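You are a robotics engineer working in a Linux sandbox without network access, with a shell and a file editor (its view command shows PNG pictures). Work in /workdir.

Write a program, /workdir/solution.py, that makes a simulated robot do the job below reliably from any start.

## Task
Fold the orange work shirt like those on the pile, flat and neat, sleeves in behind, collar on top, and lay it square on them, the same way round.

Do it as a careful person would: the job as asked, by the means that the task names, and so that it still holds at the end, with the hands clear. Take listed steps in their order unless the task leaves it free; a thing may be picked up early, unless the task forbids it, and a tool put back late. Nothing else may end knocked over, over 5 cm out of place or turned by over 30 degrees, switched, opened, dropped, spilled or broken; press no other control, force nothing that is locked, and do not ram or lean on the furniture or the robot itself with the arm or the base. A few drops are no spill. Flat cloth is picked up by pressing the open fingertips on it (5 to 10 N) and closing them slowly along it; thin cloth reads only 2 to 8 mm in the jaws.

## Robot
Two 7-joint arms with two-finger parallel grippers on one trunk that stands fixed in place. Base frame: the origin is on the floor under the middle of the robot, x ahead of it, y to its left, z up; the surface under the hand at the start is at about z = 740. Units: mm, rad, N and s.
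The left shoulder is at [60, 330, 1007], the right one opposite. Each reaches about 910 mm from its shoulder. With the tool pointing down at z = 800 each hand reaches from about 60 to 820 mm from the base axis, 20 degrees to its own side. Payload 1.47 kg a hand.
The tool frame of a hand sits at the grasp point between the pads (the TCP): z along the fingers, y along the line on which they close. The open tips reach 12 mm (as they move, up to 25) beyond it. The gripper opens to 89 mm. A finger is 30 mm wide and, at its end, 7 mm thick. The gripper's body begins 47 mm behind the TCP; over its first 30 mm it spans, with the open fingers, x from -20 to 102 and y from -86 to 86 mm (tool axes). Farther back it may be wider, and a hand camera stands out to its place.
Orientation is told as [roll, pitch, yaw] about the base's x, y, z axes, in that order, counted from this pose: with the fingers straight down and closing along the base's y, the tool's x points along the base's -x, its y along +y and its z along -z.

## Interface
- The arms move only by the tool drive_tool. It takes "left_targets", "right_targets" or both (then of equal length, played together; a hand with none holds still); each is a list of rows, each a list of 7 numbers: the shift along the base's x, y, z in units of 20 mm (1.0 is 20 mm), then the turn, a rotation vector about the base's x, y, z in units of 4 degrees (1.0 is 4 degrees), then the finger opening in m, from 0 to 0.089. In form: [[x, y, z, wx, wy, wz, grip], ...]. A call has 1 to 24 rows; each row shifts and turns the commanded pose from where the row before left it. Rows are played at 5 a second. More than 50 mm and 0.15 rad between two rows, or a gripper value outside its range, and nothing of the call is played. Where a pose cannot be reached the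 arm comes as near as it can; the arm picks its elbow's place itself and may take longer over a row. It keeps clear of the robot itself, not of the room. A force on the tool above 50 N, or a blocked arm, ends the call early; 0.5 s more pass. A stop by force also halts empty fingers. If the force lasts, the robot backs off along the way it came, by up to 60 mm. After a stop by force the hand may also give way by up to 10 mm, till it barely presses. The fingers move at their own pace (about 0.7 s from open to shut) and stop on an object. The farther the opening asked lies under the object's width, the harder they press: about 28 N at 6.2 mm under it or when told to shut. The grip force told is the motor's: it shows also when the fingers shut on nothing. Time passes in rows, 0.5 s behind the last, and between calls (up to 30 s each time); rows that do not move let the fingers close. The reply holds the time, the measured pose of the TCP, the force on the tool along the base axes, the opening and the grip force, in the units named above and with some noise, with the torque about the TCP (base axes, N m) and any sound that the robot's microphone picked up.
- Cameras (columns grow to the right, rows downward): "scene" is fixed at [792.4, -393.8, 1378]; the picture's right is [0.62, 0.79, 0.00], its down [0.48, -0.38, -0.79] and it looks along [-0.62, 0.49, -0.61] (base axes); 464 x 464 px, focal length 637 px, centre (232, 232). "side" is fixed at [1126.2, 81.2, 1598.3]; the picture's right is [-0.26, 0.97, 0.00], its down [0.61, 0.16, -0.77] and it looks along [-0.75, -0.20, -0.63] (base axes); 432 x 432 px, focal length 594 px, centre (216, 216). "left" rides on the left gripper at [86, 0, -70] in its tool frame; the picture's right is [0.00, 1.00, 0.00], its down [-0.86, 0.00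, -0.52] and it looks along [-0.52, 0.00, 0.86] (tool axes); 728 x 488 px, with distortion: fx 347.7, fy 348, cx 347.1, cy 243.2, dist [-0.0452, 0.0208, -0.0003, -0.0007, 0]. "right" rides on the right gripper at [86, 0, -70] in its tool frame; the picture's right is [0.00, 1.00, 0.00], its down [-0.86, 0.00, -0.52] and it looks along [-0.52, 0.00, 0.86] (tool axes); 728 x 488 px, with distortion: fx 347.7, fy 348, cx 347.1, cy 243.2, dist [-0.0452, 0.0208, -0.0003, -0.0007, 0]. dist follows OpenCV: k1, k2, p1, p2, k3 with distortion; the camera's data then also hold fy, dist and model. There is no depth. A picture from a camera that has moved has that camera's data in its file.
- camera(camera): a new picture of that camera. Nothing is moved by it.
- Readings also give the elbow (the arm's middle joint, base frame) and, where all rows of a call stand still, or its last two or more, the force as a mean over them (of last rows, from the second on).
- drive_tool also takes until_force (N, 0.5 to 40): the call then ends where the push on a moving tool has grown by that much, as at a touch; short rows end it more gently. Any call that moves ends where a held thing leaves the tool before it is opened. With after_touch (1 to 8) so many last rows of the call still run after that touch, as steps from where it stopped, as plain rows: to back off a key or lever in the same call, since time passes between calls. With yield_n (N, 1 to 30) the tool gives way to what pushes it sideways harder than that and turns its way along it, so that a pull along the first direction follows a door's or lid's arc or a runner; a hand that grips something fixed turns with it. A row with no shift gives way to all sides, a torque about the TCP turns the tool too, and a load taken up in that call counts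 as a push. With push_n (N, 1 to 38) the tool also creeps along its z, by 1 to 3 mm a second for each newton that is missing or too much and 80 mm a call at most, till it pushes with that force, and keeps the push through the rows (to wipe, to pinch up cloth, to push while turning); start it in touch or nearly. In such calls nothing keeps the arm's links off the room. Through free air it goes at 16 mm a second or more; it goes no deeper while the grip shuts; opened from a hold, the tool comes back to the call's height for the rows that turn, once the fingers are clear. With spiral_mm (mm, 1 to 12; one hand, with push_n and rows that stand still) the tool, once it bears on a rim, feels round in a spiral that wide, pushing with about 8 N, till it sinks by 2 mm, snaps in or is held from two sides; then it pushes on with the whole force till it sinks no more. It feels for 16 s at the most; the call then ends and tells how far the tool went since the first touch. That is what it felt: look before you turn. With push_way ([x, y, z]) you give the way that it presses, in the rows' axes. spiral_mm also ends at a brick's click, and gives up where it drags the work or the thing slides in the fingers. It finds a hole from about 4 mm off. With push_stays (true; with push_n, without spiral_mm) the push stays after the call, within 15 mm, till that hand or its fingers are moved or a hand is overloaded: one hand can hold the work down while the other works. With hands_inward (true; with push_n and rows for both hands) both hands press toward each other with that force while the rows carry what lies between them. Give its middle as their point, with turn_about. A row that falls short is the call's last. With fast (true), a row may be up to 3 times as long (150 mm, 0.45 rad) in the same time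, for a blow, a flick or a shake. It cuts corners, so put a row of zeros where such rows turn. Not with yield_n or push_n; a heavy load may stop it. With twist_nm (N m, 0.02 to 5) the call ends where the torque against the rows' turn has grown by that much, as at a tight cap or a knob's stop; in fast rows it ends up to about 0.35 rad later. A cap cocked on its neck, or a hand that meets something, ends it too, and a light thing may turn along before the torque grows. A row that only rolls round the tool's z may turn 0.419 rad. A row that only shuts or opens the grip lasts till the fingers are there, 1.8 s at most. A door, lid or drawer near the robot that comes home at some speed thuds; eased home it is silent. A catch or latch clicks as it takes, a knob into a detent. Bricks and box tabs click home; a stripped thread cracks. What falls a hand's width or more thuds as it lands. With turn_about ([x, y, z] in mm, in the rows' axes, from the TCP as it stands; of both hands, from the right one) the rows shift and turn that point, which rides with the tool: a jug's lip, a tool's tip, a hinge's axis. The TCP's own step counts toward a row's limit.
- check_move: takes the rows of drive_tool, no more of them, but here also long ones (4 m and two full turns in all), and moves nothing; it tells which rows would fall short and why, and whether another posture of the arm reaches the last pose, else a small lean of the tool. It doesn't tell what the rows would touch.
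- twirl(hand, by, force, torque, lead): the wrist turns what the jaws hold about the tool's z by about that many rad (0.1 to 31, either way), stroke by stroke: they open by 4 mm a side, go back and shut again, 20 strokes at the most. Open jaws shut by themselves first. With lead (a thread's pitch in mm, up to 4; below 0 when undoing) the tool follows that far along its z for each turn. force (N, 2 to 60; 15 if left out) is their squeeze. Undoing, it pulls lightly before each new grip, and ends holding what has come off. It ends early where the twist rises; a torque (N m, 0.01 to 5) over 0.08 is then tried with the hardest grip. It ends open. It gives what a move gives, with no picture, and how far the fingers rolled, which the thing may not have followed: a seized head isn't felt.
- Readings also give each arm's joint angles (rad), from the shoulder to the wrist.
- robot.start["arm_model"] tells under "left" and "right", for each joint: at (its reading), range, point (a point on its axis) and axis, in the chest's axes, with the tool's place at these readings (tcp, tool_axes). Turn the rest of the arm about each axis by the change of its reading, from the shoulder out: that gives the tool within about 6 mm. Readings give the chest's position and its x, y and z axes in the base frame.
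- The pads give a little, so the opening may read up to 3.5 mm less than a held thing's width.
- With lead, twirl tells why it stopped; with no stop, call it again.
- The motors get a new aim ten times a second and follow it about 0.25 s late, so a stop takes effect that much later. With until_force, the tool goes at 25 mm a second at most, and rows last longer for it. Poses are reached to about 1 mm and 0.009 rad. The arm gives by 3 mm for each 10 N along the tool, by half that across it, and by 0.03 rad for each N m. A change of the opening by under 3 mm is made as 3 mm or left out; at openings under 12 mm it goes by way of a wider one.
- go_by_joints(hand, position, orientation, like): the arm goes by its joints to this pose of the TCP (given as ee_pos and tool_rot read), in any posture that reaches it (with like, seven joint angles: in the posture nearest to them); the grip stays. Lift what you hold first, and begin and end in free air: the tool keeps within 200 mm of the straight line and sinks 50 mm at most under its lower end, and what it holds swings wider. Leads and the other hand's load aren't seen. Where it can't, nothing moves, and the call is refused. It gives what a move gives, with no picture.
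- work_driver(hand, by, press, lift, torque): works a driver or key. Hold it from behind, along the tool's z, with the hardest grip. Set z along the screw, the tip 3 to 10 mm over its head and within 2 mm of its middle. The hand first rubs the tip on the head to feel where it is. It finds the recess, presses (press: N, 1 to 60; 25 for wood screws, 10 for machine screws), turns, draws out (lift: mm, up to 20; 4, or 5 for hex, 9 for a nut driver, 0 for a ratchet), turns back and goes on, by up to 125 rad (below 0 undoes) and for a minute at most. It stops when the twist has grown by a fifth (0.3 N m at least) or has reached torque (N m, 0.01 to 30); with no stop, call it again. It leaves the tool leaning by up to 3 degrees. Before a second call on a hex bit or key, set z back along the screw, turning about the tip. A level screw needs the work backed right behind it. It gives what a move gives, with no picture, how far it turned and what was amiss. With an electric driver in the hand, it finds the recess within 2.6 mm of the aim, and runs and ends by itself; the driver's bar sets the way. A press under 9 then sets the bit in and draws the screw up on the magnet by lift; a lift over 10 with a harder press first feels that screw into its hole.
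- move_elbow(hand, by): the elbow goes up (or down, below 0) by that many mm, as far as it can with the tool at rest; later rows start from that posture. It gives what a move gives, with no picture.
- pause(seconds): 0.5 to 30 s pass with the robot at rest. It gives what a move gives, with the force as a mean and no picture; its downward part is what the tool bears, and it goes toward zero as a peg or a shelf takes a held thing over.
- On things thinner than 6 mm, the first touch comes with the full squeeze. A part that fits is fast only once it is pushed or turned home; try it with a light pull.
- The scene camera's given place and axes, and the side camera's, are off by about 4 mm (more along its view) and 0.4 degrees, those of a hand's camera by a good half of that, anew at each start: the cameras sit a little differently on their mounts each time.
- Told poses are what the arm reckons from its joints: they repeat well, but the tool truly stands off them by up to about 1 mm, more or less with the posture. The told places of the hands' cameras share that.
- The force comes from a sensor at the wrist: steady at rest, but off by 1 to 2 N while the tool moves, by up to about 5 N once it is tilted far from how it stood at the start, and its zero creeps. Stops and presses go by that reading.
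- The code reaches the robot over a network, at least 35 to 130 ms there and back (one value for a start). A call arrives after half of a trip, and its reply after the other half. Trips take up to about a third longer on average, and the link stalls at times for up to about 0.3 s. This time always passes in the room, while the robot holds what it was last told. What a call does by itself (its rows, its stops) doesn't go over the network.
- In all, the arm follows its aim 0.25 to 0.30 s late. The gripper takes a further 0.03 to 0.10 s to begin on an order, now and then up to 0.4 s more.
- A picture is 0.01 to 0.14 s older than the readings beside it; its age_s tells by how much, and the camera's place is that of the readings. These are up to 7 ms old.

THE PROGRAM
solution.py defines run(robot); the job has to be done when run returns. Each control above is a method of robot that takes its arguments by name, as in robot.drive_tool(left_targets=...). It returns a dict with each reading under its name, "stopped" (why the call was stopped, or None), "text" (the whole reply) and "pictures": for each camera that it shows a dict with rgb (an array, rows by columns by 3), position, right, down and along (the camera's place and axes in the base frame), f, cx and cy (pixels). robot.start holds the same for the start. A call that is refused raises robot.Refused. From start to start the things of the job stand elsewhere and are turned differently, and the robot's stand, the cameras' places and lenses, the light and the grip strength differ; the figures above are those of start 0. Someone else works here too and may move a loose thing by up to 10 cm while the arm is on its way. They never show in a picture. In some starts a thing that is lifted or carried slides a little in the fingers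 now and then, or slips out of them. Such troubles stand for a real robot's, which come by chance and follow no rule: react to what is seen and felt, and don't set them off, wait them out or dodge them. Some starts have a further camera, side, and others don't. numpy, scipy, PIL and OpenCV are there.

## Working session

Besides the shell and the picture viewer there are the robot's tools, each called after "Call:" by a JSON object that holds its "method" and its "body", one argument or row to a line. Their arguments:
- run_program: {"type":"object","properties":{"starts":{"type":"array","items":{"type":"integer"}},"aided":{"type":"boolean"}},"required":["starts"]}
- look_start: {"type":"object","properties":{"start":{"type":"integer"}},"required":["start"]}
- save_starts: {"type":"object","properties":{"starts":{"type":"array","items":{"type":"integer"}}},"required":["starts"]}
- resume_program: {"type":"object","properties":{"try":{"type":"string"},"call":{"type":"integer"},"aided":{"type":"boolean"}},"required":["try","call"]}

Start 0 reads:
time_s: 0.0
left_ee_pos: [454.1, 90.1, 1022.0]
left_tool_rot: [0.0, 0.0, 0.0]
left_force: [0.0, 0.0, 0.0]
left_wrist_torque: [0.0, 0.0, 0.0]
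left_width: 88.8
left_grip_force: 0.0
left_joint angles: [0.499, -0.058, 0.045, 1.946, 0.003, 1.253, -2.597]
left_elbow: [89.9, 311.2, 1302.8]
right_ee_pos: [471.3, -297.5, 1020.5]
right_tool_rot: [0.0, 0.0, -0.002]
right_force: [0.0, 0.0, 0.0]
right_wrist_torque: [0.0, 0.0, 0.0]
right_width: 88.8
right_grip_force: 0.0
right_joint angles: [1.215, -0.429, -0.967, 2.103, -0.363, 1.311, -2.751]
right_elbow: [66.8, -434.0, 1286.0]
chest position: [-0.1, 0.0, 1006.9]
chest axes: [[1.0, -0.0002, 0.0], [0.0002, 1.0, 0.0], [0.0, 0.0, 1.0]]
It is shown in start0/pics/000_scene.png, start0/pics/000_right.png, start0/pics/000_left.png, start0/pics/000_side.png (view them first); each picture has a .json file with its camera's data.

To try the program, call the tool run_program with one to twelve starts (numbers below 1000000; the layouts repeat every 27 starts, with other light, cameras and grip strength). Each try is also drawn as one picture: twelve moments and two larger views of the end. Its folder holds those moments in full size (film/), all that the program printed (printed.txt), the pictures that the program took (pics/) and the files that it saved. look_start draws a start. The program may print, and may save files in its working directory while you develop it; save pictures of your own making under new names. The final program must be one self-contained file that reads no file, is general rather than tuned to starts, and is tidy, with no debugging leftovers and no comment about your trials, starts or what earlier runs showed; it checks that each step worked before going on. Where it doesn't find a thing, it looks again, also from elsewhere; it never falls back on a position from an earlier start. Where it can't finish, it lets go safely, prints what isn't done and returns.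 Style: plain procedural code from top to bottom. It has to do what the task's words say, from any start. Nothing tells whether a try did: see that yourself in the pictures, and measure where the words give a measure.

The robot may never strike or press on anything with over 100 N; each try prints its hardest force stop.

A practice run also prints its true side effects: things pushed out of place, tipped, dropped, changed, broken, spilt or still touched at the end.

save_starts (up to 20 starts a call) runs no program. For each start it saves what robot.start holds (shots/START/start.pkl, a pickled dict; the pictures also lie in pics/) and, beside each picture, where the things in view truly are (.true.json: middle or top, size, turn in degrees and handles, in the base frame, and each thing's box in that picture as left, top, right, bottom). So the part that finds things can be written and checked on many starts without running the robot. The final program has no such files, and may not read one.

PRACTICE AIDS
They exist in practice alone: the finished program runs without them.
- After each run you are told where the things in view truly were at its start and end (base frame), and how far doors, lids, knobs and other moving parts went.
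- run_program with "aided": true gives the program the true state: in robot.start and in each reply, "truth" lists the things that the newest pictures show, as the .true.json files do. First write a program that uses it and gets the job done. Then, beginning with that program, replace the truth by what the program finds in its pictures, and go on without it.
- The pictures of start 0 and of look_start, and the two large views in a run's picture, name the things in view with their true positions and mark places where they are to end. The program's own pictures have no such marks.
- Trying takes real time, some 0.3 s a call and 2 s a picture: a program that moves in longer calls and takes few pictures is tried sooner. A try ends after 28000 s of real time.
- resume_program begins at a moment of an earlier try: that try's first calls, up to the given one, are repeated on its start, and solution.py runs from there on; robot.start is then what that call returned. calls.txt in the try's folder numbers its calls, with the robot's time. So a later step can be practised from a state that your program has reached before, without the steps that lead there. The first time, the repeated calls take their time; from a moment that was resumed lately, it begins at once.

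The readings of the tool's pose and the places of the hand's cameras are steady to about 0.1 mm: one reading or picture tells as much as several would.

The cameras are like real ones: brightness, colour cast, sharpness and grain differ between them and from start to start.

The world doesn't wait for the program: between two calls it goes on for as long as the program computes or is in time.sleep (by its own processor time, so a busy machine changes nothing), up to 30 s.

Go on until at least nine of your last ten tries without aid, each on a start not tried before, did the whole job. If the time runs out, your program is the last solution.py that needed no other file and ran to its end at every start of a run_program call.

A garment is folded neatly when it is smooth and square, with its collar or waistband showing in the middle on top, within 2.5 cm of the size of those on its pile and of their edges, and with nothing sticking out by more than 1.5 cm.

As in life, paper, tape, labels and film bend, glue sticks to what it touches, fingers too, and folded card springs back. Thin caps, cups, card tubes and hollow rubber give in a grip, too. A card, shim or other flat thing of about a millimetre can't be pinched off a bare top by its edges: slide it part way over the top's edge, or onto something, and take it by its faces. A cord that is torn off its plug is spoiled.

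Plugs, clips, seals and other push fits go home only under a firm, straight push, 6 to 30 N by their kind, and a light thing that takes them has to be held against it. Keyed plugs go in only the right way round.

```bash
cd /workdir; ls -laR . | head -60; cat start0/pics/*.json; nproc; free -g; python3 -V
```

```text
.:
total 16
drwxr-xr-x  4 agent agent 4096 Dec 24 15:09 .
drwxr-xr-x 22 root  root  4096 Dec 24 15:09 ..
drwxr-xr-x  2 agent agent 4096 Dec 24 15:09 pics
drwxr-xr-x  3 agent agent 4096 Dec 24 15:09 start0

./pics:
total 8
drwxr-xr-x 2 agent agent 4096 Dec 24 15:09 .
drwxr-xr-x 4 agent agent 4096 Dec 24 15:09 ..

./start0:
total 12
drwxr-xr-x 3 agent agent 4096 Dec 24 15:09 .
drwxr-xr-x 4 agent agent 4096 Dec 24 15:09 ..
drwxr-xr-x 2 agent agent 4096 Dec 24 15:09 pics

./start0/pics:
total 1480
drwxr-xr-x 2 agent agent   4096 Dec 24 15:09 .
drwxr-xr-x 3 agent agent   4096 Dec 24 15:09 ..
-rw-r--r-- 1 agent agent    273 Jan  1  1970 000_left.json
-rw-r--r-- 1 agent agent 487849 Jan  1  1970 000_left.png
-rw-r--r-- 1 agent agent    275 Jan  1  1970 000_right.json
-rw-r--r-- 1 agent agent 439426 Jan  1  1970 000_right.png
-rw-r--r-- 1 agent agent    196 Jan  1  1970 000_scene.json
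-rw-r--r-- 1 agent agent 294068 Jan  1  1970 000_scene.png
-rw-r--r-- 1 agent agent    195 Jan  1  1970 000_side.json
-rw-r--r-- 1 agent agent 258459 Jan  1  1970 000_side.png
{"position": [369.3, 90.1, 1093.8], "right": [0.0006, 1.0, 0.0001], "down": [0.8562, -0.0006, 0.5166], "along": [0.5166, -0.0002, -0.8562], "f": 347.7, "cx": 347.1, "cy": 243.2, "fy": 348.0, "dist": [-0.0452, 0.0208, -0.0003, -0.0007, 0], "model": "radial", "age_s": 0.033}{"position": [386.0, -297.9, 1091.2], "right": [0.0016, 1.0, 0.0009], "down": [0.8565, -0.0018, 0.5161], "along": [0.5161, -0.0001, -0.8565], "f": 347.7, "cx": 347.1, "cy": 243.2, "fy": 348.0, "dist": [-0.0452, 0.0208, -0.0003, -0.0007, 0], "model": "radial", "age_s": 0.029}{"position": [792.4, -393.8, 1378.0], "right": [0.6151, 0.7885, 0.0], "down": [0.4819, -0.3759, -0.7915], "along": [-0.6241, 0.4868, -0.6112], "f": 637.4, "cx": 232.0, "cy": 232.0, "age_s": 0.103}{"position": [1126.2, 81.2, 1598.3], "right": [-0.259, 0.9659, 0.0], "down": [0.6131, 0.1644, -0.7727], "along": [-0.7463, -0.2001, -0.6348], "f": 593.5, "cx": 216.0, "cy": 216.0, "age_s": 0.051}2
               total        used        free      shared  buff/cache   available
Mem:               3           0           3           0           0           3
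Swap:              0           0           0
Python 3.13.15
```

View /workdir/start0/pics/000_scene.png

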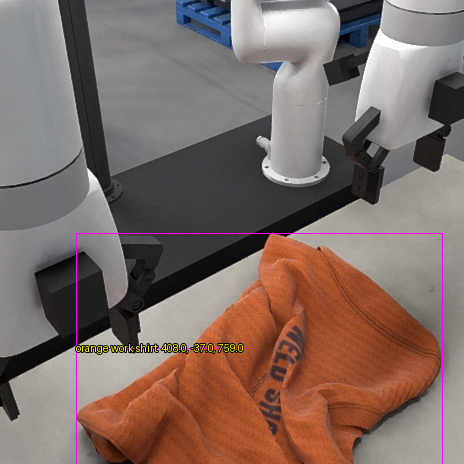

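View /workdir/start0/pics/000_side.png

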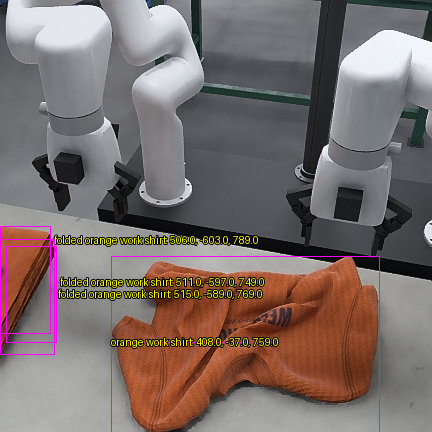

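View /workdir/start0/pics/000_left.png

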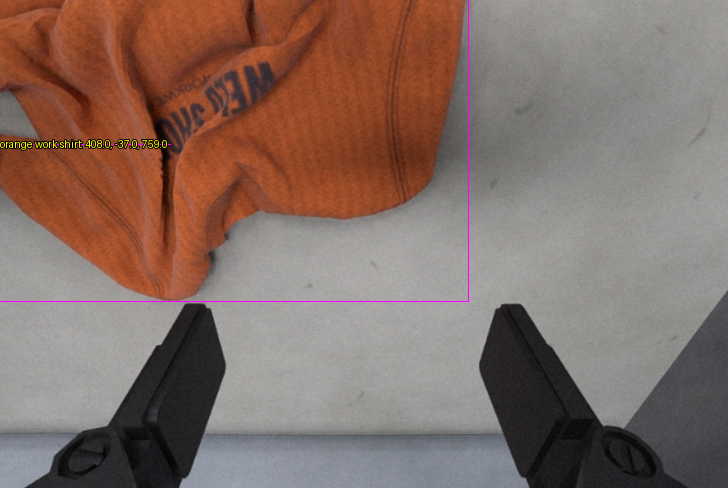

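View /workdir/start0/pics/000_right.png

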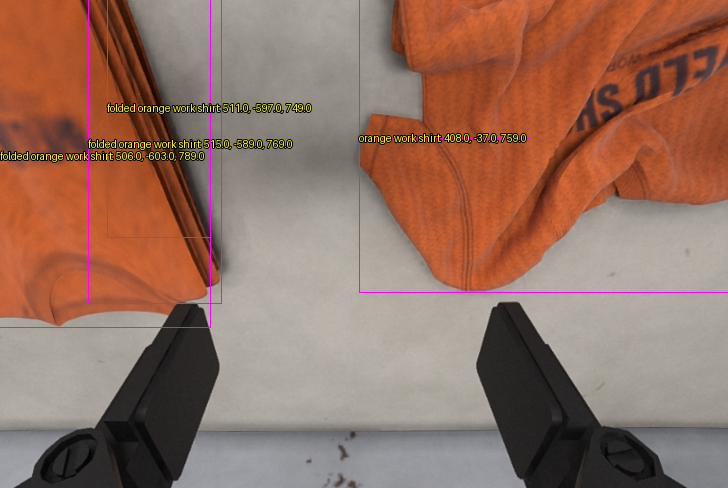

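Call:
{"method": "save_starts", "body": {
  "starts": [0,1,2,3,4,5,6,7,8,9,10,11,12,13,14,15,16,17,18,19]
}}

```text
shots/0: start.pkl, pics/000_scene.true.json, pics/000_right.true.json, pics/000_left.true.json, pics/000_side.true.json
shots/1: start.pkl, pics/000_scene.true.json, pics/000_right.true.json, pics/000_left.true.json, pics/000_side.true.json
shots/2: start.pkl, pics/000_scene.true.json, pics/000_right.true.json, pics/000_left.true.json, pics/000_side.true.json
shots/3: start.pkl, pics/000_scene.true.json, pics/000_right.true.json, pics/000_left.true.json, pics/000_side.true.json
shots/4: start.pkl, pics/000_scene.true.json, pics/000_right.true.json, pics/000_left.true.json, pics/000_side.true.json
shots/5: start.pkl, pics/000_scene.true.json, pics/000_right.true.json, pics/000_left.true.json, pics/000_side.true.json
shots/6: start.pkl, pics/000_scene.true.json, pics/000_right.true.json, pics/000_left.true.json, pics/000_side.true.json
shots/7: start.pkl, pics/000_scene.true.json, pics/000_right.true.json, pics/000_left.true.json, pics/000_side.true.json
shots/8: start.pkl, pics/000_scene.true.json, pics/000_right.true.json, pics/000_left.true.json, pics/000_side.true.json
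shots/9: start.pkl, pics/000_scene.true.json, pics/000_right.true.json, pics/000_left.true.json, pics/000_side.true.json
shots/10: start.pkl, pics/000_scene.true.json, pics/000_right.true.json, pics/000_left.true.json, pics/000_side.true.json
shots/11: start.pkl, pics/000_scene.true.json, pics/000_right.true.json, pics/000_left.true.json, pics/000_side.true.json
shots/12: start.pkl, pics/000_scene.true.json, pics/000_right.true.json, pics/000_left.true.json, pics/000_side.true.json
shots/13: start.pkl, pics/000_scene.true.json, pics/000_right.true.json, pics/000_left.true.json, pics/000_side.true.json
shots/14: start.pkl, pics/000_scene.true.json, pics/000_right.true.json, pics/000_left.true.json, pics/000_side.true.json
shots/15: start.pkl, pics/000_scene.true.json, pics/000_right.true.json, pics/000_left.true.json, pics/000_side.true.json
shots/16: start.pkl, pics/000_scene.true.json, pics/000_right.true.json, pics/000_left.true.json, pics/000_side.true.json
shots/17: start.pkl, pics/000_scene.true.json, pics/000_right.true.json, pics/000_left.true.json, pics/000_side.true.json
shots/18: start.pkl, pics/000_scene.true.json, pics/000_right.true.json, pics/000_left.true.json, pics/000_side.true.json
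shots/19: start.pkl, pics/000_scene.true.json, pics/000_right.true.json, pics/000_left.true.json, pics/000_side.true.json
```

Call:
{"method": "save_starts", "body": {
  "starts": [20,21,22,23,24,25,26,27,28,29]
}}

```text
shots/20: start.pkl, pics/000_scene.true.json, pics/000_right.true.json, pics/000_left.true.json, pics/000_side.true.json
shots/21: start.pkl, pics/000_scene.true.json, pics/000_right.true.json, pics/000_left.true.json, pics/000_side.true.json
shots/22: start.pkl, pics/000_scene.true.json, pics/000_right.true.json, pics/000_left.true.json, pics/000_side.true.json
shots/23: start.pkl, pics/000_scene.true.json, pics/000_right.true.json, pics/000_left.true.json, pics/000_side.true.json
shots/24: start.pkl, pics/000_scene.true.json, pics/000_right.true.json, pics/000_left.true.json, pics/000_side.true.json
shots/25: start.pkl, pics/000_scene.true.json, pics/000_right.true.json, pics/000_left.true.json, pics/000_side.true.json
shots/26: start.pkl, pics/000_scene.true.json, pics/000_right.true.json, pics/000_left.true.json, pics/000_side.true.json
shots/27: start.pkl, pics/000_scene.true.json, pics/000_right.true.json, pics/000_left.true.json, pics/000_side.true.json
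shots/28: start.pkl, pics/000_scene.true.json, pics/000_right.true.json, pics/000_left.true.json, pics/000_side.true.json
shots/29: start.pkl, pics/000_scene.true.json, pics/000_right.true.json, pics/000_left.true.json, pics/000_side.true.json
```

Call:
{"method": "look_start", "body": {
  "start": 1
}}

```text
time_s: 0.0
left_ee_pos: [388.4, 47.8, 1098.6]
left_tool_rot: [0.0, 0.002, 0.0]
left_force: [0.0, 0.0, 0.0]
left_wrist_torque: [0.0, 0.0, 0.0]
left_width: 89.0
left_grip_force: 0.0
left_joint angles: [0.637, -0.15, 0.066, 1.826, 0.01, 1.466, -2.442]
left_elbow: [65.0, 322.1, 1305.0]
right_ee_pos: [420.7, -362.0, 1050.2]
right_tool_rot: [0.0, 0.0, 0.0]
right_force: [0.0, 0.0, 0.0]
right_wrist_torque: [0.0, 0.0, 0.0]
right_width: 89.0
right_grip_force: 0.1
right_joint angles: [-1.004, -0.562, 0.707, 2.176, 0.358, 1.422, 2.709]
right_elbow: [23.1, -208.0, 1276.1]
chest position: [-0.1, -0.1, 1007.0]
chest axes: [[1.0, 0.0, 0.0], [0.0, 1.0, 0.0], [0.0, 0.0, 1.0]]
pictures: runs/003_start1/pics/000_scene.png, runs/003_start1/pics/000_right.png, runs/003_start1/pics/000_left.png, runs/003_start1/pics/000_side.png
```

```bash
cd /workdir; ls shots/0 shots/0/pics; cat shots/0/pics/000_right.true.json; echo; python3 -c "
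import pickle
d=pickle.load(open('shots/0/start.pkl','rb'))
for k,v in d.items():
    if k=='pictures':
        for c,p in v.items(): print(c,{a:(b if a!='rgb' else b.shape) for a,b in p.items()})
    else: print(k,v)
"; pip list 2>/dev/null; which gcc g++ cc clang
```

```text
shots/0:
pics
start.pkl

shots/0/pics:
000_left.json
000_left.png
000_left.true.json
000_right.json
000_right.png
000_right.true.json
000_scene.json
000_scene.png
000_scene.true.json
000_side.json
000_side.png
000_side.true.json
{"time_s": 0.0, "things": [{"name": "orange work shirt", "centre": [408.0, -37.0, 759.0], "corners": [[658.0, -172.0, 743.0], [509.0, 172.0, 743.0], [235.0, 124.0, 786.0], [330.0, -261.0, 770.0]], "top_z": 806.0, "own_corners": [[287.0, 182.0, 742.0], [366.0, -258.0, 745.0], [527.0, -197.0, 741.0], [391.0, 163.0, 741.0]], "lies_open": 0.37, "neck": [518.0, -38.0, 742.0], "box": [359, -17, 736, 292]}, {"name": "folded orange work shirt", "centre": [506.0, -603.0, 789.0], "size": [286.0, 372.0, 20.0], "yaw": -84.0, "tilt": 0, "foot_top_z": [779.0, 799.0], "box": [-44, -18, 210, 327]}, {"name": "folded orange work shirt", "centre": [515.0, -589.0, 769.0], "size": [286.0, 372.0, 20.0], "yaw": -83.0, "tilt": 0, "foot_top_z": [756.0, 781.0], "box": [88, -15, 221, 303]}, {"name": "folded orange work shirt", "centre": [511.0, -597.0, 749.0], "size": [286.0, 372.0, 20.0], "yaw": -85.0, "tilt": 0, "foot_top_z": [736.0, 762.0], "box": [107, -15, 210, 237]}]}
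stopped None
text time_s: 0.0
left_ee_pos: [454.1, 90.1, 1022.0]
left_tool_rot: [0.0, 0.0, 0.0]
left_force: [0.0, 0.0, 0.0]
left_wrist_torque: [0.0, 0.0, 0.0]
left_width: 88.8
left_grip_force: 0.0
left_joint angles: [0.499, -0.058, 0.045, 1.946, 0.003, 1.253, -2.597]
left_elbow: [89.9, 311.2, 1302.8]
right_ee_pos: [471.3, -297.5, 1020.5]
right_tool_rot: [0.0, 0.0, -0.002]
right_force: [0.0, 0.0, 0.0]
right_wrist_torque: [0.0, 0.0, 0.0]
right_width: 88.8
right_grip_force: 0.0
right_joint angles: [1.215, -0.429, -0.967, 2.103, -0.363, 1.311, -2.751]
right_elbow: [66.8, -434.0, 1286.0]
chest position: [-0.1, 0.0, 1006.9]
chest axes: [[1.0, -0.0002, 0.0], [0.0002, 1.0, 0.0], [0.0, 0.0, 1.0]]
time_s 0.0
left_ee_pos [454.1, 90.1, 1022.0]
left_tool_rot [0.0, 0.0, 0.0]
left_force [0.0, 0.0, 0.0]
left_wrist_torque [0.0, 0.0, 0.0]
left_width 88.8
left_grip_force 0.0
left_joint angles [0.499, -0.058, 0.045, 1.946, 0.003, 1.253, -2.597]
left_elbow [89.9, 311.2, 1302.8]
right_ee_pos [471.3, -297.5, 1020.5]
right_tool_rot [0.0, 0.0, -0.002]
right_force [0.0, 0.0, 0.0]
right_wrist_torque [0.0, 0.0, 0.0]
right_width 88.8
right_grip_force 0.0
right_joint angles [1.215, -0.429, -0.967, 2.103, -0.363, 1.311, -2.751]
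right_elbow [66.8, -434.0, 1286.0]
chest position [-0.1, 0.0, 1006.9]
chest axes [[1.0, -0.0002, 0.0], [0.0002, 1.0, 0.0], [0.0, 0.0, 1.0]]
scene {'position': array([ 792.4, -393.8, 1378. ]), 'right': array([0.6151, 0.7885, 0.    ]), 'down': array([ 0.4819, -0.3759, -0.7915]), 'along': array([-0.6241,  0.4868, -0.6112]), 'f': 637.4, 'cx': 232.0, 'cy': 232.0, 'age_s': 0.103, 'rgb': (464, 464, 3)}
right {'position': array([ 386. , -297.9, 1091.2]), 'right': array([1.6e-03, 1.0e+00, 9.0e-04]), 'down': array([ 0.8565, -0.0018,  0.5161]), 'along': array([ 5.161e-01, -1.000e-04, -8.565e-01]), 'f': 347.7, 'cx': 347.1, 'cy': 243.2, 'fy': 348.0, 'dist': array([-0.0452,  0.0208, -0.0003, -0.0007,  0.    ]), 'model': 'radial', 'age_s': 0.029, 'rgb': (488, 728, 3)}
left {'position': array([ 369.3,   90.1, 1093.8]), 'right': array([6.e-04, 1.e+00, 1.e-04]), 'down': array([ 8.562e-01, -6.000e-04,  5.166e-01]), 'along': array([ 5.166e-01, -2.000e-04, -8.562e-01]), 'f': 347.7, 'cx': 347.1, 'cy': 243.2, 'fy': 348.0, 'dist': array([-0.0452,  0.0208, -0.0003, -0.0007,  0.    ]), 'model': 'radial', 'age_s': 0.033, 'rgb': (488, 728, 3)}
side {'position': array([1126.2,   81.2, 1598.3]), 'right': array([-0.259 ,  0.9659,  0.    ]), 'down': array([ 0.6131,  0.1644, -0.7727]), 'along': array([-0.7463, -0.2001, -0.6348]), 'f': 593.5, 'cx': 216.0, 'cy': 216.0, 'age_s': 0.051, 'rgb': (432, 432, 3)}
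arm_model {'left': {'at': [0.49969, -0.05725, 0.0459, 1.94604, 0.00279, 1.25245, -2.59722], 'range': [[-3.05433, 3.05433], [-2.02458, 2.05949], [-3.05433, 3.05433], [-0.05236, 3.15905], [-3.05433, 3.05433], [-1.65806, 3.10669], [-3.05433, 3.05433]], 'point': [[60.0, 330.0, 0.0], [60.0, 330.0, 0.0], [45.3, 338.0, 292.5], [90.1, 310.8, 295.5], [389.0, 129.6, 262.0], [389.0, 129.6, 262.0], [454.0, 90.2, 165.0]], 'axis': [[0.0, 0.0, -1.0], [0.4792, 0.8777, 0.0], [0.0502, -0.0274, -0.9984], [0.5188, 0.8549, 0.0026], [-0.8124, 0.4921, 0.3128], [0.5181, 0.8553, 0.0], [-0.0002, 0.0002, 1.0]], 'slides': [False, False, False, False, False, False, False], 'tcp': [454.0, 90.1, 15.2], 'tool_axes': [[-1.0, 0.0001, -0.0002], [0.0001, 1.0, -0.0002], [0.0002, -0.0002, -1.0]]}, 'right': {'at': [1.21492, -0.43005, -0.96709, 2.10365, -0.3625, 1.31004, -2.74994], 'range': [[-3.05433, 3.05433], [-2.02458, 2.05949], [-3.05433, 3.05433], [-0.05236, 3.15905], [-3.05433, 3.05433], [-1.65806, 3.10669], [-3.05433, 3.05433]], 'point': [[60.0, -330.0, 0.0], [60.0, -330.0, 0.0], [17.4, -444.5, 266.3], [67.4, -434.2, 278.7], [401.1, -326.4, 260.4], [401.1, -326.4, 260.4], [471.4, -297.5, 163.4]], 'axis': [[0.0, 0.0, 1.0], [-0.9374, 0.3484, 0.0], [-0.1452, -0.3908, 0.909], [-0.2714, 0.8992, 0.3432], [0.8933, 0.368, -0.2578], [-0.3808, 0.9247, 0.0006], [-0.0003, 0.0005, -1.0]], 'slides': [False, False, False, False, False, False, False], 'tcp': [471.3, -297.4, 13.6], 'tool_axes': [[-1.0, 0.001, 0.0003], [0.001, 1.0, 0.0005], [-0.0003, 0.0005, -1.0]]}}which: no gcc in (/usr/local/sbin:/usr/local/bin:/usr/sbin:/usr/bin:/sbin:/bin)
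which: no g++ in (/usr/local/sbin:/usr/local/bin:/usr/sbin:/usr/bin:/sbin:/bin)
which: no cc in (/usr/local/sbin:/usr/local/bin:/usr/sbin:/usr/bin:/sbin:/bin)
which: no clang in (/usr/local/sbin:/usr/local/bin:/usr/sbin:/usr/bin:/sbin:/bin)
```

```bash
cd /workdir; cat > /tmp/sheet.py <<'E'
import pickle,json,glob,numpy as np,cv2
for s in range(30):
    d=pickle.load(open(f'shots/{s}/start.pkl','rb'))
    seen={}
    for f in glob.glob(f'shots/{s}/pics/*.true.json'):
        t=json.load(open(f))
        t=t if isinstance(t,list) else t.get('things',t)
        for o in t:
            seen[json.dumps({k:v for k,v in o.items() if 'box' not in k})]=1
    print(s,list(d['pictures']),d['left_ee_pos'],d['right_ee_pos'])
    for k in sorted(seen): print('    ',k)
E
python3 /tmp/sheet.py | head -150
```

```text
0 ['scene', 'right', 'left', 'side'] [454.1, 90.1, 1022.0] [471.3, -297.5, 1020.5]
     {"name": "folded orange work shirt", "centre": [506.0, -603.0, 789.0], "size": [286.0, 372.0, 20.0], "yaw": -84.0, "tilt": 0, "foot_top_z": [779.0, 799.0]}
     {"name": "folded orange work shirt", "centre": [511.0, -597.0, 749.0], "size": [286.0, 372.0, 20.0], "yaw": -85.0, "tilt": 0, "foot_top_z": [736.0, 762.0]}
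     {"name": "folded orange work shirt", "centre": [515.0, -589.0, 769.0], "size": [286.0, 372.0, 20.0], "yaw": -83.0, "tilt": 0, "foot_top_z": [756.0, 781.0]}
     {"name": "orange work shirt", "centre": [408.0, -37.0, 759.0], "corners": [[658.0, -172.0, 743.0], [509.0, 172.0, 743.0], [235.0, 124.0, 786.0], [330.0, -261.0, 770.0]], "top_z": 806.0, "own_corners": [[287.0, 182.0, 742.0], [366.0, -258.0, 745.0], [527.0, -197.0, 741.0], [391.0, 163.0, 741.0]], "lies_open": 0.37, "neck": [518.0, -38.0, 742.0]}
1 ['scene', 'right', 'left', 'side'] [388.4, 47.8, 1098.6] [420.7, -362.0, 1050.2]
     {"name": "folded orange work shirt", "centre": [546.0, -624.0, 789.0], "size": [286.0, 372.0, 20.0], "yaw": -75.0, "tilt": 0, "foot_top_z": [779.0, 799.0]}
     {"name": "folded orange work shirt", "centre": [549.0, -624.0, 749.0], "size": [286.0, 372.0, 20.0], "yaw": -76.0, "tilt": 0, "foot_top_z": [736.0, 762.0]}
     {"name": "folded orange work shirt", "centre": [552.0, -620.0, 769.0], "size": [286.0, 372.0, 20.0], "yaw": -73.0, "tilt": 0, "foot_top_z": [756.0, 781.0]}
     {"name": "orange work shirt", "centre": [405.0, -105.0, 759.0], "corners": [[563.0, 64.0, 743.0], [287.0, 100.0, 786.0], [263.0, -296.0, 770.0], [603.0, -308.0, 743.0]], "top_z": 806.0, "own_corners": [[354.0, 140.0, 742.0], [298.0, -304.0, 745.0], [471.0, -293.0, 741.0], [448.0, 90.0, 741.0]], "lies_open": 0.37, "neck": [509.0, -139.0, 742.0]}
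2 ['scene', 'right', 'left', 'side'] [453.0, 94.9, 1029.6] [384.5, -257.8, 1067.6]
     {"name": "folded orange work shirt", "centre": [469.0, -537.0, 789.0], "size": [286.0, 372.0, 20.0], "yaw": -93.0, "tilt": 0, "foot_top_z": [779.0, 799.0]}
     {"name": "folded orange work shirt", "centre": [475.0, -542.0, 749.0], "size": [286.0, 372.0, 20.0], "yaw": -94.0, "tilt": 0, "foot_top_z": [736.0, 762.0]}
     {"name": "folded orange work shirt", "centre": [482.0, -532.0, 769.0], "size": [286.0, 372.0, 20.0], "yaw": -92.0, "tilt": 0, "foot_top_z": [756.0, 781.0]}
     {"name": "orange work shirt", "centre": [397.0, -33.0, 759.0], "corners": [[619.0, -210.0, 743.0], [533.0, 155.0, 743.0], [255.0, 156.0, 786.0], [280.0, -239.0, 770.0]], "top_z": 806.0, "own_corners": [[317.0, 204.0, 742.0], [316.0, -243.0, 745.0], [485.0, -211.0, 741.0], [415.0, 167.0, 741.0]], "lies_open": 0.37, "neck": [504.0, -53.0, 742.0]}
3 ['scene', 'right', 'left', 'side'] [396.7, 239.0, 1062.1] [380.8, -91.0, 1097.5]
     {"name": "orange work shirt", "centre": [433.0, 113.0, 759.0], "corners": [[599.0, 274.0, 743.0], [325.0, 324.0, 786.0], [282.0, -70.0, 770.0], [621.0, -100.0, 743.0]], "top_z": 806.0, "own_corners": [[394.0, 360.0, 742.0], [317.0, -80.0, 745.0], [489.0, -78.0, 741.0], [485.0, 306.0, 741.0]], "lies_open": 0.37, "neck": [535.0, 74.0, 742.0]}
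4 ['scene', 'right', 'left', 'side'] [387.2, 57.9, 1082.5] [409.8, -342.1, 1033.5]
     {"name": "folded orange work shirt", "centre": [439.0, -601.0, 789.0], "size": [286.0, 372.0, 20.0], "yaw": -85.0, "tilt": 0, "foot_top_z": [779.0, 799.0]}
     {"name": "folded orange work shirt", "centre": [445.0, -598.0, 749.0], "size": [286.0, 372.0, 20.0], "yaw": -87.0, "tilt": 0, "foot_top_z": [736.0, 762.0]}
     {"name": "folded orange work shirt", "centre": [449.0, -588.0, 769.0], "size": [286.0, 372.0, 20.0], "yaw": -84.0, "tilt": 0, "foot_top_z": [756.0, 781.0]}
     {"name": "orange work shirt", "centre": [457.0, -75.0, 759.0], "corners": [[621.0, 89.0, 743.0], [347.0, 134.0, 786.0], [308.0, -260.0, 770.0], [647.0, -285.0, 743.0]], "top_z": 806.0, "own_corners": [[415.0, 172.0, 742.0], [343.0, -269.0, 745.0], [515.0, -265.0, 741.0], [507.0, 119.0, 741.0]], "lies_open": 0.37, "neck": [559.0, -112.0, 742.0]}
5 ['scene', 'right', 'left', 'side'] [454.5, 215.0, 1048.8] [418.7, -196.8, 1077.7]
     {"name": "folded orange work shirt", "centre": [504.0, -442.0, 789.0], "size": [286.0, 372.0, 20.0], "yaw": -72.0, "tilt": 0, "foot_top_z": [779.0, 799.0]}
     {"name": "folded orange work shirt", "centre": [507.0, -444.0, 749.0], "size": [286.0, 372.0, 20.0], "yaw": -74.0, "tilt": 0, "foot_top_z": [736.0, 762.0]}
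     {"name": "folded orange work shirt", "centre": [510.0, -440.0, 769.0], "size": [286.0, 372.0, 20.0], "yaw": -71.0, "tilt": 0, "foot_top_z": [756.0, 781.0]}
     {"name": "orange work shirt", "centre": [461.0, 65.0, 759.0], "corners": [[658.0, 188.0, 743.0], [401.0, 294.0, 786.0], [275.0, -82.0, 770.0], [600.0, -183.0, 743.0]], "top_z": 806.0, "own_corners": [[477.0, 315.0, 742.0], [307.0, -99.0, 745.0], [476.0, -133.0, 741.0], [554.0, 243.0, 741.0]], "lies_open": 0.37, "neck": [553.0, 6.0, 742.0]}
6 ['scene', 'right', 'left', 'side'] [428.9, 172.1, 1013.0] [444.8, -126.5, 1055.3]
     {"name": "orange work shirt", "centre": [421.0, 74.0, 759.0], "corners": [[627.0, -122.0, 743.0], [573.0, 249.0, 743.0], [296.0, 275.0, 786.0], [287.0, -121.0, 770.0]], "top_z": 806.0, "own_corners": [[362.0, 317.0, 742.0], [322.0, -128.0, 745.0], [494.0, -111.0, 741.0], [457.0, 271.0, 741.0]], "lies_open": 0.37, "neck": [526.0, 44.0, 742.0]}
7 ['scene', 'right', 'left', 'side'] [433.8, 161.5, 1057.4] [405.8, -221.4, 1062.2]
     {"name": "folded orange work shirt", "centre": [459.0, -523.0, 789.0], "size": [286.0, 372.0, 20.0], "yaw": -94.0, "tilt": 0, "foot_top_z": [779.0, 799.0]}
     {"name": "folded orange work shirt", "centre": [465.0, -530.0, 749.0], "size": [286.0, 372.0, 20.0], "yaw": -95.0, "tilt": 0, "foot_top_z": [736.0, 762.0]}
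     {"name": "folded orange work shirt", "centre": [472.0, -521.0, 769.0], "size": [286.0, 372.0, 20.0], "yaw": -93.0, "tilt": 0, "foot_top_z": [756.0, 781.0]}
     {"name": "orange work shirt", "centre": [491.0, -19.0, 759.0], "corners": [[725.0, -180.0, 743.0], [613.0, 178.0, 743.0], [336.0, 159.0, 786.0], [389.0, -233.0, 770.0]], "top_z": 806.0, "own_corners": [[394.0, 212.0, 742.0], [425.0, -234.0, 745.0], [592.0, -190.0, 741.0], [495.0, 181.0, 741.0]], "lies_open": 0.37, "neck": [600.0, -32.0, 742.0]}
8 ['scene', 'right', 'left', 'side'] [435.8, 154.5, 1011.6] [440.4, -141.7, 1045.1]
     {"name": "folded orange work shirt", "centre": [570.0, -438.0, 789.0], "size": [286.0, 372.0, 20.0], "yaw": -101.0, "tilt": 0, "foot_top_z": [779.0, 799.0]}
     {"name": "folded orange work shirt", "centre": [575.0, -441.0, 749.0], "size": [286.0, 372.0, 20.0], "yaw": -103.0, "tilt": 0, "foot_top_z": [736.0, 762.0]}
     {"name": "folded orange work shirt", "centre": [582.0, -439.0, 769.0], "size": [286.0, 372.0, 20.0], "yaw": -100.0, "tilt": 0, "foot_top_z": [756.0, 781.0]}
     {"name": "orange work shirt", "centre": [544.0, 87.0, 759.0], "corners": [[719.0, 239.0, 743.0], [449.0, 303.0, 786.0], [383.0, -87.0, 770.0], [720.0, -136.0, 743.0]], "top_z": 806.0, "own_corners": [[520.0, 336.0, 742.0], [418.0, -99.0, 745.0], [590.0, -106.0, 741.0], [607.0, 277.0, 741.0]], "lies_open": 0.37, "neck": [644.0, 43.0, 742.0]}
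9 ['scene', 'right', 'left', 'side'] [390.3, 30.1, 1098.0] [438.6, -411.4, 989.9]
     {"name": "folded orange work shirt", "centre": [510.0, -597.0, 789.0], "size": [286.0, 372.0, 20.0], "yaw": -94.0, "tilt": 0, "foot_top_z": [779.0, 799.0]}
     {"name": "folded orange work shirt", "centre": [516.0, -603.0, 749.0], "size": [286.0, 372.0, 20.0], "yaw": -95.0, "tilt": 0, "foot_top_z": [736.0, 762.0]}
     {"name": "folded orange work shirt", "centre": [522.0, -594.0, 769.0], "size": [286.0, 372.0, 20.0], "yaw": -93.0, "tilt": 0, "foot_top_z": [756.0, 781.0]}
     {"name": "orange work shirt", "centre": [413.0, -117.0, 759.0], "corners": [[636.0, -293.0, 743.0], [548.0, 71.0, 743.0], [270.0, 71.0, 786.0], [297.0, -324.0, 770.0]], "top_z": 806.0, "own_corners": [[331.0, 120.0, 742.0], [333.0, -327.0, 745.0], [502.0, -295.0, 741.0], [430.0, 83.0, 741.0]], "lies_open": 0.37, "neck": [520.0, -137.0, 742.0]}
10 ['scene', 'right', 'left', 'side'] [428.0, 176.0, 1014.8] [414.6, -205.8, 1053.8]
     {"name": "folded orange work shirt", "centre": [604.0, -431.0, 789.0], "size": [286.0, 372.0, 20.0], "yaw": -90.0, "tilt": 0, "foot_top_z": [779.0, 799.0]}
     {"name": "folded orange work shirt", "centre": [611.0, -433.0, 749.0], "size": [286.0, 372.0, 20.0], "yaw": -92.0, "tilt": 0, "foot_top_z": [736.0, 762.0]}
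     {"name": "folded orange work shirt", "centre": [615.0, -424.0, 769.0], "size": [286.0, 372.0, 20.0], "yaw": -89.0, "tilt": 0, "foot_top_z": [756.0, 781.0]}
     {"name": "orange work shirt", "centre": [463.0, 65.0, 759.0], "corners": [[702.0, -89.0, 743.0], [578.0, 265.0, 743.0], [302.0, 238.0, 786.0], [368.0, -153.0, 770.0]], "top_z": 806.0, "own_corners": [[358.0, 292.0, 742.0], [404.0, -153.0, 745.0], [569.0, -104.0, 741.0], [460.0, 265.0, 741.0]], "lies_open": 0.37, "neck": [572.0, 55.0, 742.0]}
11 ['scene', 'right', 'left', 'side'] [428.0, 176.4, 1002.3] [415.4, -203.0, 1065.6]
     {"name": "orange work shirt", "centre": [518.0, 26.0, 759.0], "corners": [[702.0, 167.0, 743.0], [436.0, 247.0, 786.0], [348.0, -139.0, 770.0], [681.0, -207.0, 743.0]], "top_z": 806.0, "own_corners": [[509.0, 275.0, 742.0], [381.0, -153.0, 745.0], [553.0, -170.0, 741.0], [593.0, 212.0, 741.0]], "lies_open": 0.37, "neck": [616.0, -25.0, 742.0]}
12 ['scene', 'right', 'left', 'side'] [472.2, 250.8, 991.6] [441.7, -139.2, 1054.3]
     {"name": "folded orange work shirt", "centre": [601.0, -459.0, 789.0], "size": [286.0, 372.0, 20.0], "yaw": -89.0, "tilt": 0, "foot_top_z": [779.0, 799.0]}
     {"name": "orange work shirt", "centre": [579.0, 85.0, 759.0], "corners": [[757.0, 233.0, 743.0], [488.0, 304.0, 786.0], [414.0, -85.0, 770.0], [749.0, -142.0, 743.0]], "top_z": 806.0, "own_corners": [[560.0, 335.0, 742.0], [448.0, -98.0, 745.0], [620.0, -110.0, 741.0], [646.0, 274.0, 741.0]], "lies_open": 0.37, "neck": [677.0, 38.0, 742.0]}
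13 ['scene', 'right', 'left', 'side'] [389.8, 249.6, 1090.1] [382.3, -85.4, 1076.4]
     {"name": "orange work shirt", "centre": [455.0, 110.0, 759.0], "corners": [[662.0, -84.0, 743.0], [606.0, 286.0, 743.0], [329.0, 310.0, 786.0], [322.0, -86.0, 770.0]], "top_z": 806.0, "own_corners": [[394.0, 353.0, 742.0], [358.0, -93.0, 745.0], [529.0, -75.0, 741.0], [489.0, 307.0, 741.0]], "lies_open": 0.37, "neck": [561.0, 81.0, 742.0]}
14 ['scene', 'right', 'left', 'side'] [389.5, 40.5, 1054.5] [420.1, -329.0, 1008.8]
     {"name": "folded orange work shirt", "centre": [454.0, -578.0, 789.0], "size": [286.0, 372.0, 20.0], "yaw": -99.0, "tilt": 0, "foot_top_z": [779.0, 799.0]}
     {"name": "folded orange work shirt", "centre": [459.0, -584.0, 749.0], "size": [286.0, 372.0, 20.0], "yaw": -100.0, "tilt": 0, "foot_top_z": [736.0, 762.0]}
     {"name": "folded orange work shirt", "centre": [466.0, -581.0, 769.0], "size": [286.0, 372.0, 20.0], "yaw": -98.0, "tilt": 0, "foot_top_z": [756.0, 781.0]}
     {"name": "orange work shirt", "centre": [451.0, -83.0, 759.0], "corners": [[700.0, -221.0, 743.0], [554.0, 124.0, 743.0], [279.0, 79.0, 786.0], [371.0, -307.0, 770.0]], "top_z": 806.0, "own_corners": [[332.0, 137.0, 742.0], [407.0, -304.0, 745.0], [568.0, -244.0, 741.0], [436.0, 116.0, 741.0]], "lies_open": 0.37, "neck": [561.0, -86.0, 742.0]}
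15 ['scene', 'right', 'left', 'side'] [422.7, 188.7, 1038.8] [442.4, -135.9, 1012.0]
     {"name": "folded orange work shirt", "centre": [494.0, -476.0, 789.0], "size": [286.0, 372.0, 20.0], "yaw": -86.0, "tilt": 0, "foot_top_z": [779.0, 799.0]}
     {"name": "folded orange work shirt", "centre": [499.0, -473.0, 749.0], "size": [286.0, 372.0, 20.0], "yaw": -87.0, "tilt": 0, "foot_top_z": [736.0, 762.0]}
     {"name": "folded orange work shirt", "centre": [504.0, -463.0, 769.0], "size": [286.0, 372.0, 20.0], "yaw": -84.0, "tilt": 0, "foot_top_z": [756.0, 781.0]}
     {"name": "orange work shirt", "centre": [420.0, 57.0, 759.0], "corners": [[669.0, -81.0, 743.0], [523.0, 264.0, 743.0], [249.0, 219.0, 787.0], [339.0, -166.0, 770.0]], "top_z": 806.0, "own_corners": [[302.0, 277.0, 742.0], [376.0, -164.0, 745.0], [537.0, -104.0, 741.0], [405.0, 256.0, 741.0]], "lies_open": 0.36, "neck": [530.0, 54.0, 742.0]}
16 ['scene', 'right', 'left', 'side'] [361.4, 151.5, 1097.0] [425.8, -181.5, 1082.8]
     {"name": "folded orange work shirt", "centre": [484.0, -460.0, 789.0], "size": [286.0, 372.0, 20.0], "yaw": -94.0, "tilt": 0, "foot_top_z": [779.0, 799.0]}
     {"name": "folded orange work shirt", "centre": [490.0, -467.0, 749.0], "size": [286.0, 372.0, 20.0], "yaw": -96.0, "tilt": 0, "foot_top_z": [736.0, 762.0]}
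     {"name": "folded orange work shirt", "centre": [497.0, -458.0, 769.0], "size": [286.0, 372.0, 20.0], "yaw": -93.0, "tilt": 0, "foot_top_z": [756.0, 781.0]}
     {"name": "orange work shirt", "centre": [446.0, 63.0, 759.0], "corners": [[682.0, -96.0, 743.0], [566.0, 261.0, 743.0], [289.0, 239.0, 786.0], [346.0, -153.0, 770.0]], "top_z": 806.0, "own_corners": [[347.0, 292.0, 742.0], [382.0, -153.0, 745.0], [549.0, -108.0, 741.0], [448.0, 263.0, 741.0]], "lies_open": 0.37, "neck": [555.0, 51.0, 742.0]}
17 ['scene', 'right', 'left', 'side'] [438.0, 150.3, 1000.6] [414.5, -205.9, 1037.0]
     {"name": "folded orange work shirt", "centre": [473.0, -483.0, 789.0], "size": [286.0, 372.0, 20.0], "yaw": -75.0, "tilt": 0, "foot_top_z": [779.0, 799.0]}
     {"name": "folded orange work shirt", "centre": [476.0, -482.0, 749.0], "size": [286.0, 372.0, 20.0], "yaw": -77.0, "tilt": 0, "foot_top_z": [736.0, 762.0]}
     {"name": "folded orange work shirt", "centre": [479.0, -478.0, 769.0], "size": [286.0, 372.0, 20.0], "yaw": -74.0, "tilt": 0, "foot_top_z": [756.0, 781.0]}
     {"name": "orange work shirt", "centre": [488.0, 48.0, 759.0], "corners": [[701.0, -140.0, 743.0], [633.0, 228.0, 743.0], [355.0, 243.0, 786.0], [361.0, -153.0, 770.0]], "top_z": 806.0, "own_corners": [[419.0, 288.0, 742.0], [396.0, -158.0, 745.0], [567.0, -135.0, 741.0], [516.0, 246.0, 741.0]], "lies_open": 0.37, "neck": [594.0, 22.0, 742.0]}
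18 ['scene', 'right', 'left', 'side'] [560.3, 321.8, 1022.1] [385.3, -72.6, 1098.1]
     {"name": "orange work shirt", "centre": [452.0, 96.0, 759.0], "corners": [[677.0, -78.0, 743.0], [584.0, 285.0, 743.0], [306.0, 282.0, 786.0], [338.0, -113.0, 770.0]], "top_z": 806.0, "own_corners": [[367.0, 331.0, 742.0], [374.0, -116.0, 745.0], [543.0, -81.0, 741.0], [466.0, 295.0, 741.0]], "lies_open": 0.37, "neck": [559.0, 77.0, 742.0]}
19 ['scene', 'right', 'left', 'side'] [441.9, 138.3, 1028.5] [412.2, -211.5, 1080.3]
     {"name": "folded orange work shirt", "centre": [530.0, -524.0, 789.0], "size": [286.0, 372.0, 20.0], "yaw": -99.0, "tilt": 0, "foot_top_z": [779.0, 799.0]}
     {"name": "orange work shirt", "centre": [386.0, -1.0, 759.0], "corners": [[633.0, -141.0, 743.0], [491.0, 206.0, 743.0], [216.0, 164.0, 786.0], [303.0, -223.0, 770.0]], "top_z": 806.0, "own_corners": [[270.0, 221.0, 742.0], [339.0, -221.0, 745.0], [501.0, -163.0, 741.0], [373.0, 199.0, 741.0]], "lies_open": 0.37, "neck": [496.0, -5.0, 742.0]}
20 ['scene', 'right', 'left', 'side'] [382.1, 86.0, 1096.6] [406.8, -221.6, 1082.4]
     {"name": "orange work shirt", "centre": [458.0, -15.0, 759.0], "corners": [[613.0, 158.0, 743.0], [336.0, 187.0, 786.0], [321.0, -209.0, 770.0], [661.0, -214.0, 743.0]], "top_z": 806.0, "own_corners": [[403.0, 229.0, 742.0], [357.0, -216.0, 745.0], [528.0, -201.0, 741.0], [497.0, 181.0, 741.0]], "lies_open": 0.37, "neck": [563.0, -47.0, 742.0]}
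21 ['scene', 'right', 'left', 'side'] [357.0, 161.5, 1099.1] [417.3, -201.1, 1014.8]
     {"name": "folded orange work shirt", "centre": [537.0, -502.0, 789.0], "size": [286.0, 372.0, 20.0], "yaw": -96.0, "tilt": 0, "foot_top_z": [779.0, 799.0]}
     {"name": "folded orange work shirt", "centre": [543.0, -510.0, 749.0], "size": [286.0, 372.0, 20.0], "yaw": -98.0, "tilt": 0, "foot_top_z": [736.0, 762.0]}
     {"name": "folded orange work shirt", "centre": [549.0, -502.0, 769.0], "size": [286.0, 372.0, 20.0], "yaw": -95.0, "tilt": 0, "foot_top_z": [756.0, 781.0]}
     {"name": "orange work shirt", "centre": [452.0, 15.0, 759.0], "corners": [[710.0, -104.0, 743.0], [540.0, 230.0, 743.0], [269.0, 165.0, 786.0], [387.0, -213.0, 770.0]], "top_z": 806.0, "own_corners": [[318.0, 226.0, 742.0], [423.0, -208.0, 745.0], [580.0, -137.0, 741.0], [423.0, 213.0, 741.0]], "lies_open": 0.37, "neck": [561.0, 21.0, 742.0]}
22 ['scene', 'right', 'left', 'side'] [370.0, 127.9, 1084.7] [414.1, -206.9, 1034.3]
     {"name": "folded orange work shirt", "centre": [546.0, -483.0, 789.0], "size": [286.0, 372.0, 20.0], "yaw": -105.0, "tilt": 0, "foot_top_z": [779.0, 799.0]}
     {"name": "folded orange work shirt", "centre": [549.0, -482.0, 749.0], "size": [286.0, 372.0, 20.0], "yaw": -106.0, "tilt": 0, "foot_top_z": [736.0, 762.0]}
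     {"name": "folded orange work shirt", "centre": [557.0, -480.0, 769.0], "size": [286.0, 372.0, 20.0], "yaw": -104.0, "tilt": 0, "foot_top_z": [756.0, 781.0]}
     {"name": "orange work shirt", "centre": [361.0, 6.0, 759.0], "corners": [[592.0, -160.0, 743.0], [488.0, 200.0, 743.0], [210.0, 188.0, 786.0], [254.0, -206.0, 770.0]], "top_z": 806.0, "own_corners": [[270.0, 239.0, 742.0], [291.0, -208.0, 745.0], [458.0, -168.0, 741.0], [370.0, 206.0, 741.0]], "lies_open": 0.37, "neck": [470.0, -9.0, 742.0]}
23 ['scene', 'right', 'left', 'side'] [389.0, 43.8, 1066.3] [420.1, -329.8, 1051.0]
     {"name": "folded orange work shirt", "centre": [650.0, -602.0, 789.0], "size": [286.0, 372.0, 20.0], "yaw": -97.0, "tilt": 0, "foot_top_z": [779.0, 799.0]}
     {"name": "orange work shirt", "centre": [508.0, -93.0, 759.0], "corners": [[768.0, -208.0, 743.0], [592.0, 123.0, 743.0], [323.0, 54.0, 786.0], [447.0, -322.0, 770.0]], "top_z": 806.0, "own_corners": [[370.0, 116.0, 742.0], [483.0, -316.0, 745.0], [639.0, -243.0, 741.0], [475.0, 105.0, 741.0]], "lies_open": 0.37, "neck": [617.0, -85.0, 742.0]}
24 ['scene', 'right', 'left', 'side'] [462.5, 16.4, 1025.8] [407.5, -341.4, 1037.2]
     {"name": "folded orange work shirt", "centre": [534.0, -613.0, 789.0], "size": [286.0, 372.0, 20.0], "yaw": -73.0, "tilt": 0, "foot_top_z": [779.0, 799.0]}
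     {"name": "folded orange work shirt", "centre": [537.0, -615.0, 749.0], "size": [286.0, 372.0, 20.0], "yaw": -74.0, "tilt": 0, "foot_top_z": [736.0, 762.0]}
     {"name": "folded orange work shirt", "centre": [540.0, -611.0, 769.0], "size": [286.0, 372.0, 20.0], "yaw": -72.0, "tilt": 0, "foot_top_z": [756.0, 781.0]}
     {"name": "orange work shirt", "centre": [418.0, -77.0, 759.0], "corners": [[573.0, 95.0, 743.0], [297.0, 127.0, 786.0], [279.0, -269.0, 770.0], [619.0, -277.0, 743.0]], "top_z": 806.0, "own_corners": [[364.0, 167.0, 742.0], [314.0, -277.0, 745.0], [486.0, -264.0, 741.0], [458.0, 119.0, 741.0]], "lies_open": 0.37, "neck": [522.0, -109.0, 742.0]}
25 ['scene', 'right', 'left', 'side'] [376.4, 108.0, 1090.5] [423.0, -325.9, 1046.5]
     {"name": "folded orange work shirt", "centre": [429.0, -570.0, 789.0], "size": [286.0, 372.0, 20.0], "yaw": -94.0, "tilt": 0, "foot_top_z": [779.0, 799.0]}
     {"name": "folded orange work shirt", "centre": [435.0, -576.0, 749.0], "size": [286.0, 372.0, 20.0], "yaw": -96.0, "tilt": 0, "foot_top_z": [736.0, 762.0]}
     {"name": "folded orange work shirt", "centre": [441.0, -567.0, 769.0], "size": [286.0, 372.0, 20.0], "yaw": -93.0, "tilt": 0, "foot_top_z": [756.0, 781.0]}
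     {"name": "orange work shirt", "centre": [510.0, -37.0, 759.0], "corners": [[694.0, 103.0, 743.0], [427.0, 184.0, 786.0], [338.0, -202.0, 770.0], [672.0, -271.0, 743.0]], "top_z": 806.0, "own_corners": [[500.0, 213.0, 742.0], [372.0, -216.0, 745.0], [543.0, -233.0, 741.0], [584.0, 148.0, 741.0]], "lies_open": 0.37, "neck": [607.0, -88.0, 742.0]}
26 ['scene', 'right', 'left', 'side'] [377.4, 268.4, 1078.1] [435.8, -155.7, 1014.3]
     {"name": "folded orange work shirt", "centre": [600.0, -432.0, 789.0], "size": [286.0, 372.0, 20.0], "yaw": -76.0, "tilt": 0, "foot_top_z": [779.0, 799.0]}
     {"name": "folded orange work shirt", "centre": [604.0, -431.0, 749.0], "size": [286.0, 372.0, 20.0], "yaw": -77.0, "tilt": 0, "foot_top_z": [736.0, 762.0]}
     {"name": "folded orange work shirt", "centre": [607.0, -426.0, 769.0], "size": [286.0, 372.0, 20.0], "yaw": -74.0, "tilt": 0, "foot_top_z": [756.0, 781.0]}
     {"name": "orange work shirt", "centre": [466.0, 96.0, 759.0], "corners": [[685.0, -85.0, 743.0], [605.0, 281.0, 743.0], [327.0, 287.0, 786.0], [346.0, -109.0, 770.0]], "top_z": 806.0, "own_corners": [[390.0, 334.0, 742.0], [382.0, -113.0, 745.0], [552.0, -84.0, 741.0], [488.0, 295.0, 741.0]], "lies_open": 0.37, "neck": [573.0, 74.0, 742.0]}
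27 ['scene', 'right', 'left', 'side'] [385.8, 69.7, 1097.8] [448.0, -371.3, 1083.4]
     {"name": "folded orange work shirt", "centre": [506.0, -603.0, 789.0], "size": [286.0, 372.0, 20.0], "yaw": -84.0, "tilt": 0, "foot_top_z": [779.0, 799.0]}
     {"name": "folded orange work shirt", "centre": [511.0, -597.0, 749.0], "size": [286.0, 372.0, 20.0], "yaw": -85.0, "tilt": 0, "foot_top_z": [736.0, 762.0]}
     {"name": "folded orange work shirt", "centre": [515.0, -589.0, 769.0], "size": [286.0, 372.0, 20.0], "yaw": -83.0, "tilt": 0, "foot_top_z": [756.0, 781.0]}
     {"name": "orange work shirt", "centre": [408.0, -37.0, 759.0], "corners": [[658.0, -172.0, 743.0], [509.0, 172.0, 743.0], [235.0, 124.0, 786.0], [330.0, -261.0, 770.0]], "top_z": 806.0, "own_corners": [[287.0, 182.0, 742.0], [366.0, -258.0, 745.0], [527.0, -197.0, 741.0], [391.0, 163.0, 741.0]], "lies_open": 0.37, "neck": [518.0, -38.0, 742.0]}
28 ['scene', 'right', 'left', 'side'] [386.2, 62.5, 1057.9] [433.4, -405.6, 1021.5]
     {"name": "folded orange work shirt", "centre": [546.0, -624.0, 789.0], "size": [286.0, 372.0, 20.0], "yaw": -75.0, "tilt": 0, "foot_top_z": [779.0, 799.0]}
     {"name": "folded orange work shirt", "centre": [549.0, -624.0, 749.0], "size": [286.0, 372.0, 20.0], "yaw": -76.0, "tilt": 0, "foot_top_z": [736.0, 762.0]}
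     {"name": "folded orange work shirt", "centre": [552.0, -620.0, 769.0], "size": [286.0, 372.0, 20.0], "yaw": -73.0, "tilt": 0, "foot_top_z": [756.0, 781.0]}
     {"name": "orange work shirt", "centre": [405.0, -105.0, 759.0], "corners": [[563.0, 64.0, 743.0], [287.0, 100.0, 786.0], [263.0, -296.0, 770.0], [603.0, -308.0, 743.0]], "top_z": 806.0, "own_corners": [[354.0, 140.0, 742.0], [298.0, -304.0, 745.0], [471.0, -293.0, 741.0], [448.0, 90.0, 741.0]], "lies_open": 0.37, "neck": [509.0, -139.0, 742.0]}
29 ['scene', 'right', 'left', 'side'] [380.5, 94.1, 1079.2] [436.2, -308.7, 1059.4]
     {"name": "folded orange work shirt", "centre": [469.0, -537.0, 789.0], "size": [286.0, 372.0, 20.0], "yaw": -93.0, "tilt": 0, "foot_top_z": [779.0, 799.0]}
     {"name": "folded orange work shirt", "centre": [475.0, -542.0, 749.0], "size": [286.0, 372.0, 20.0], "yaw": -94.0, "tilt": 0, "foot_top_z": [736.0, 762.0]}
     {"name": "folded orange work shirt", "centre": [482.0, -532.0, 769.0], "size": [286.0, 372.0, 20.0], "yaw": -92.0, "tilt": 0, "foot_top_z": [756.0, 781.0]}
     {"name": "orange work shirt", "centre": [397.0, -33.0, 759.0], "corners": [[619.0, -210.0, 743.0], [533.0, 155.0, 743.0], [255.0, 156.0, 786.0], [280.0, -239.0, 770.0]], "top_z": 806.0, "own_corners": [[317.0, 204.0, 742.0], [316.0, -243.0, 745.0], [485.0, -211.0, 741.0], [415.0, 167.0, 741.0]], "lies_open": 0.37, "neck": [504.0, -53.0, 742.0]}
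```

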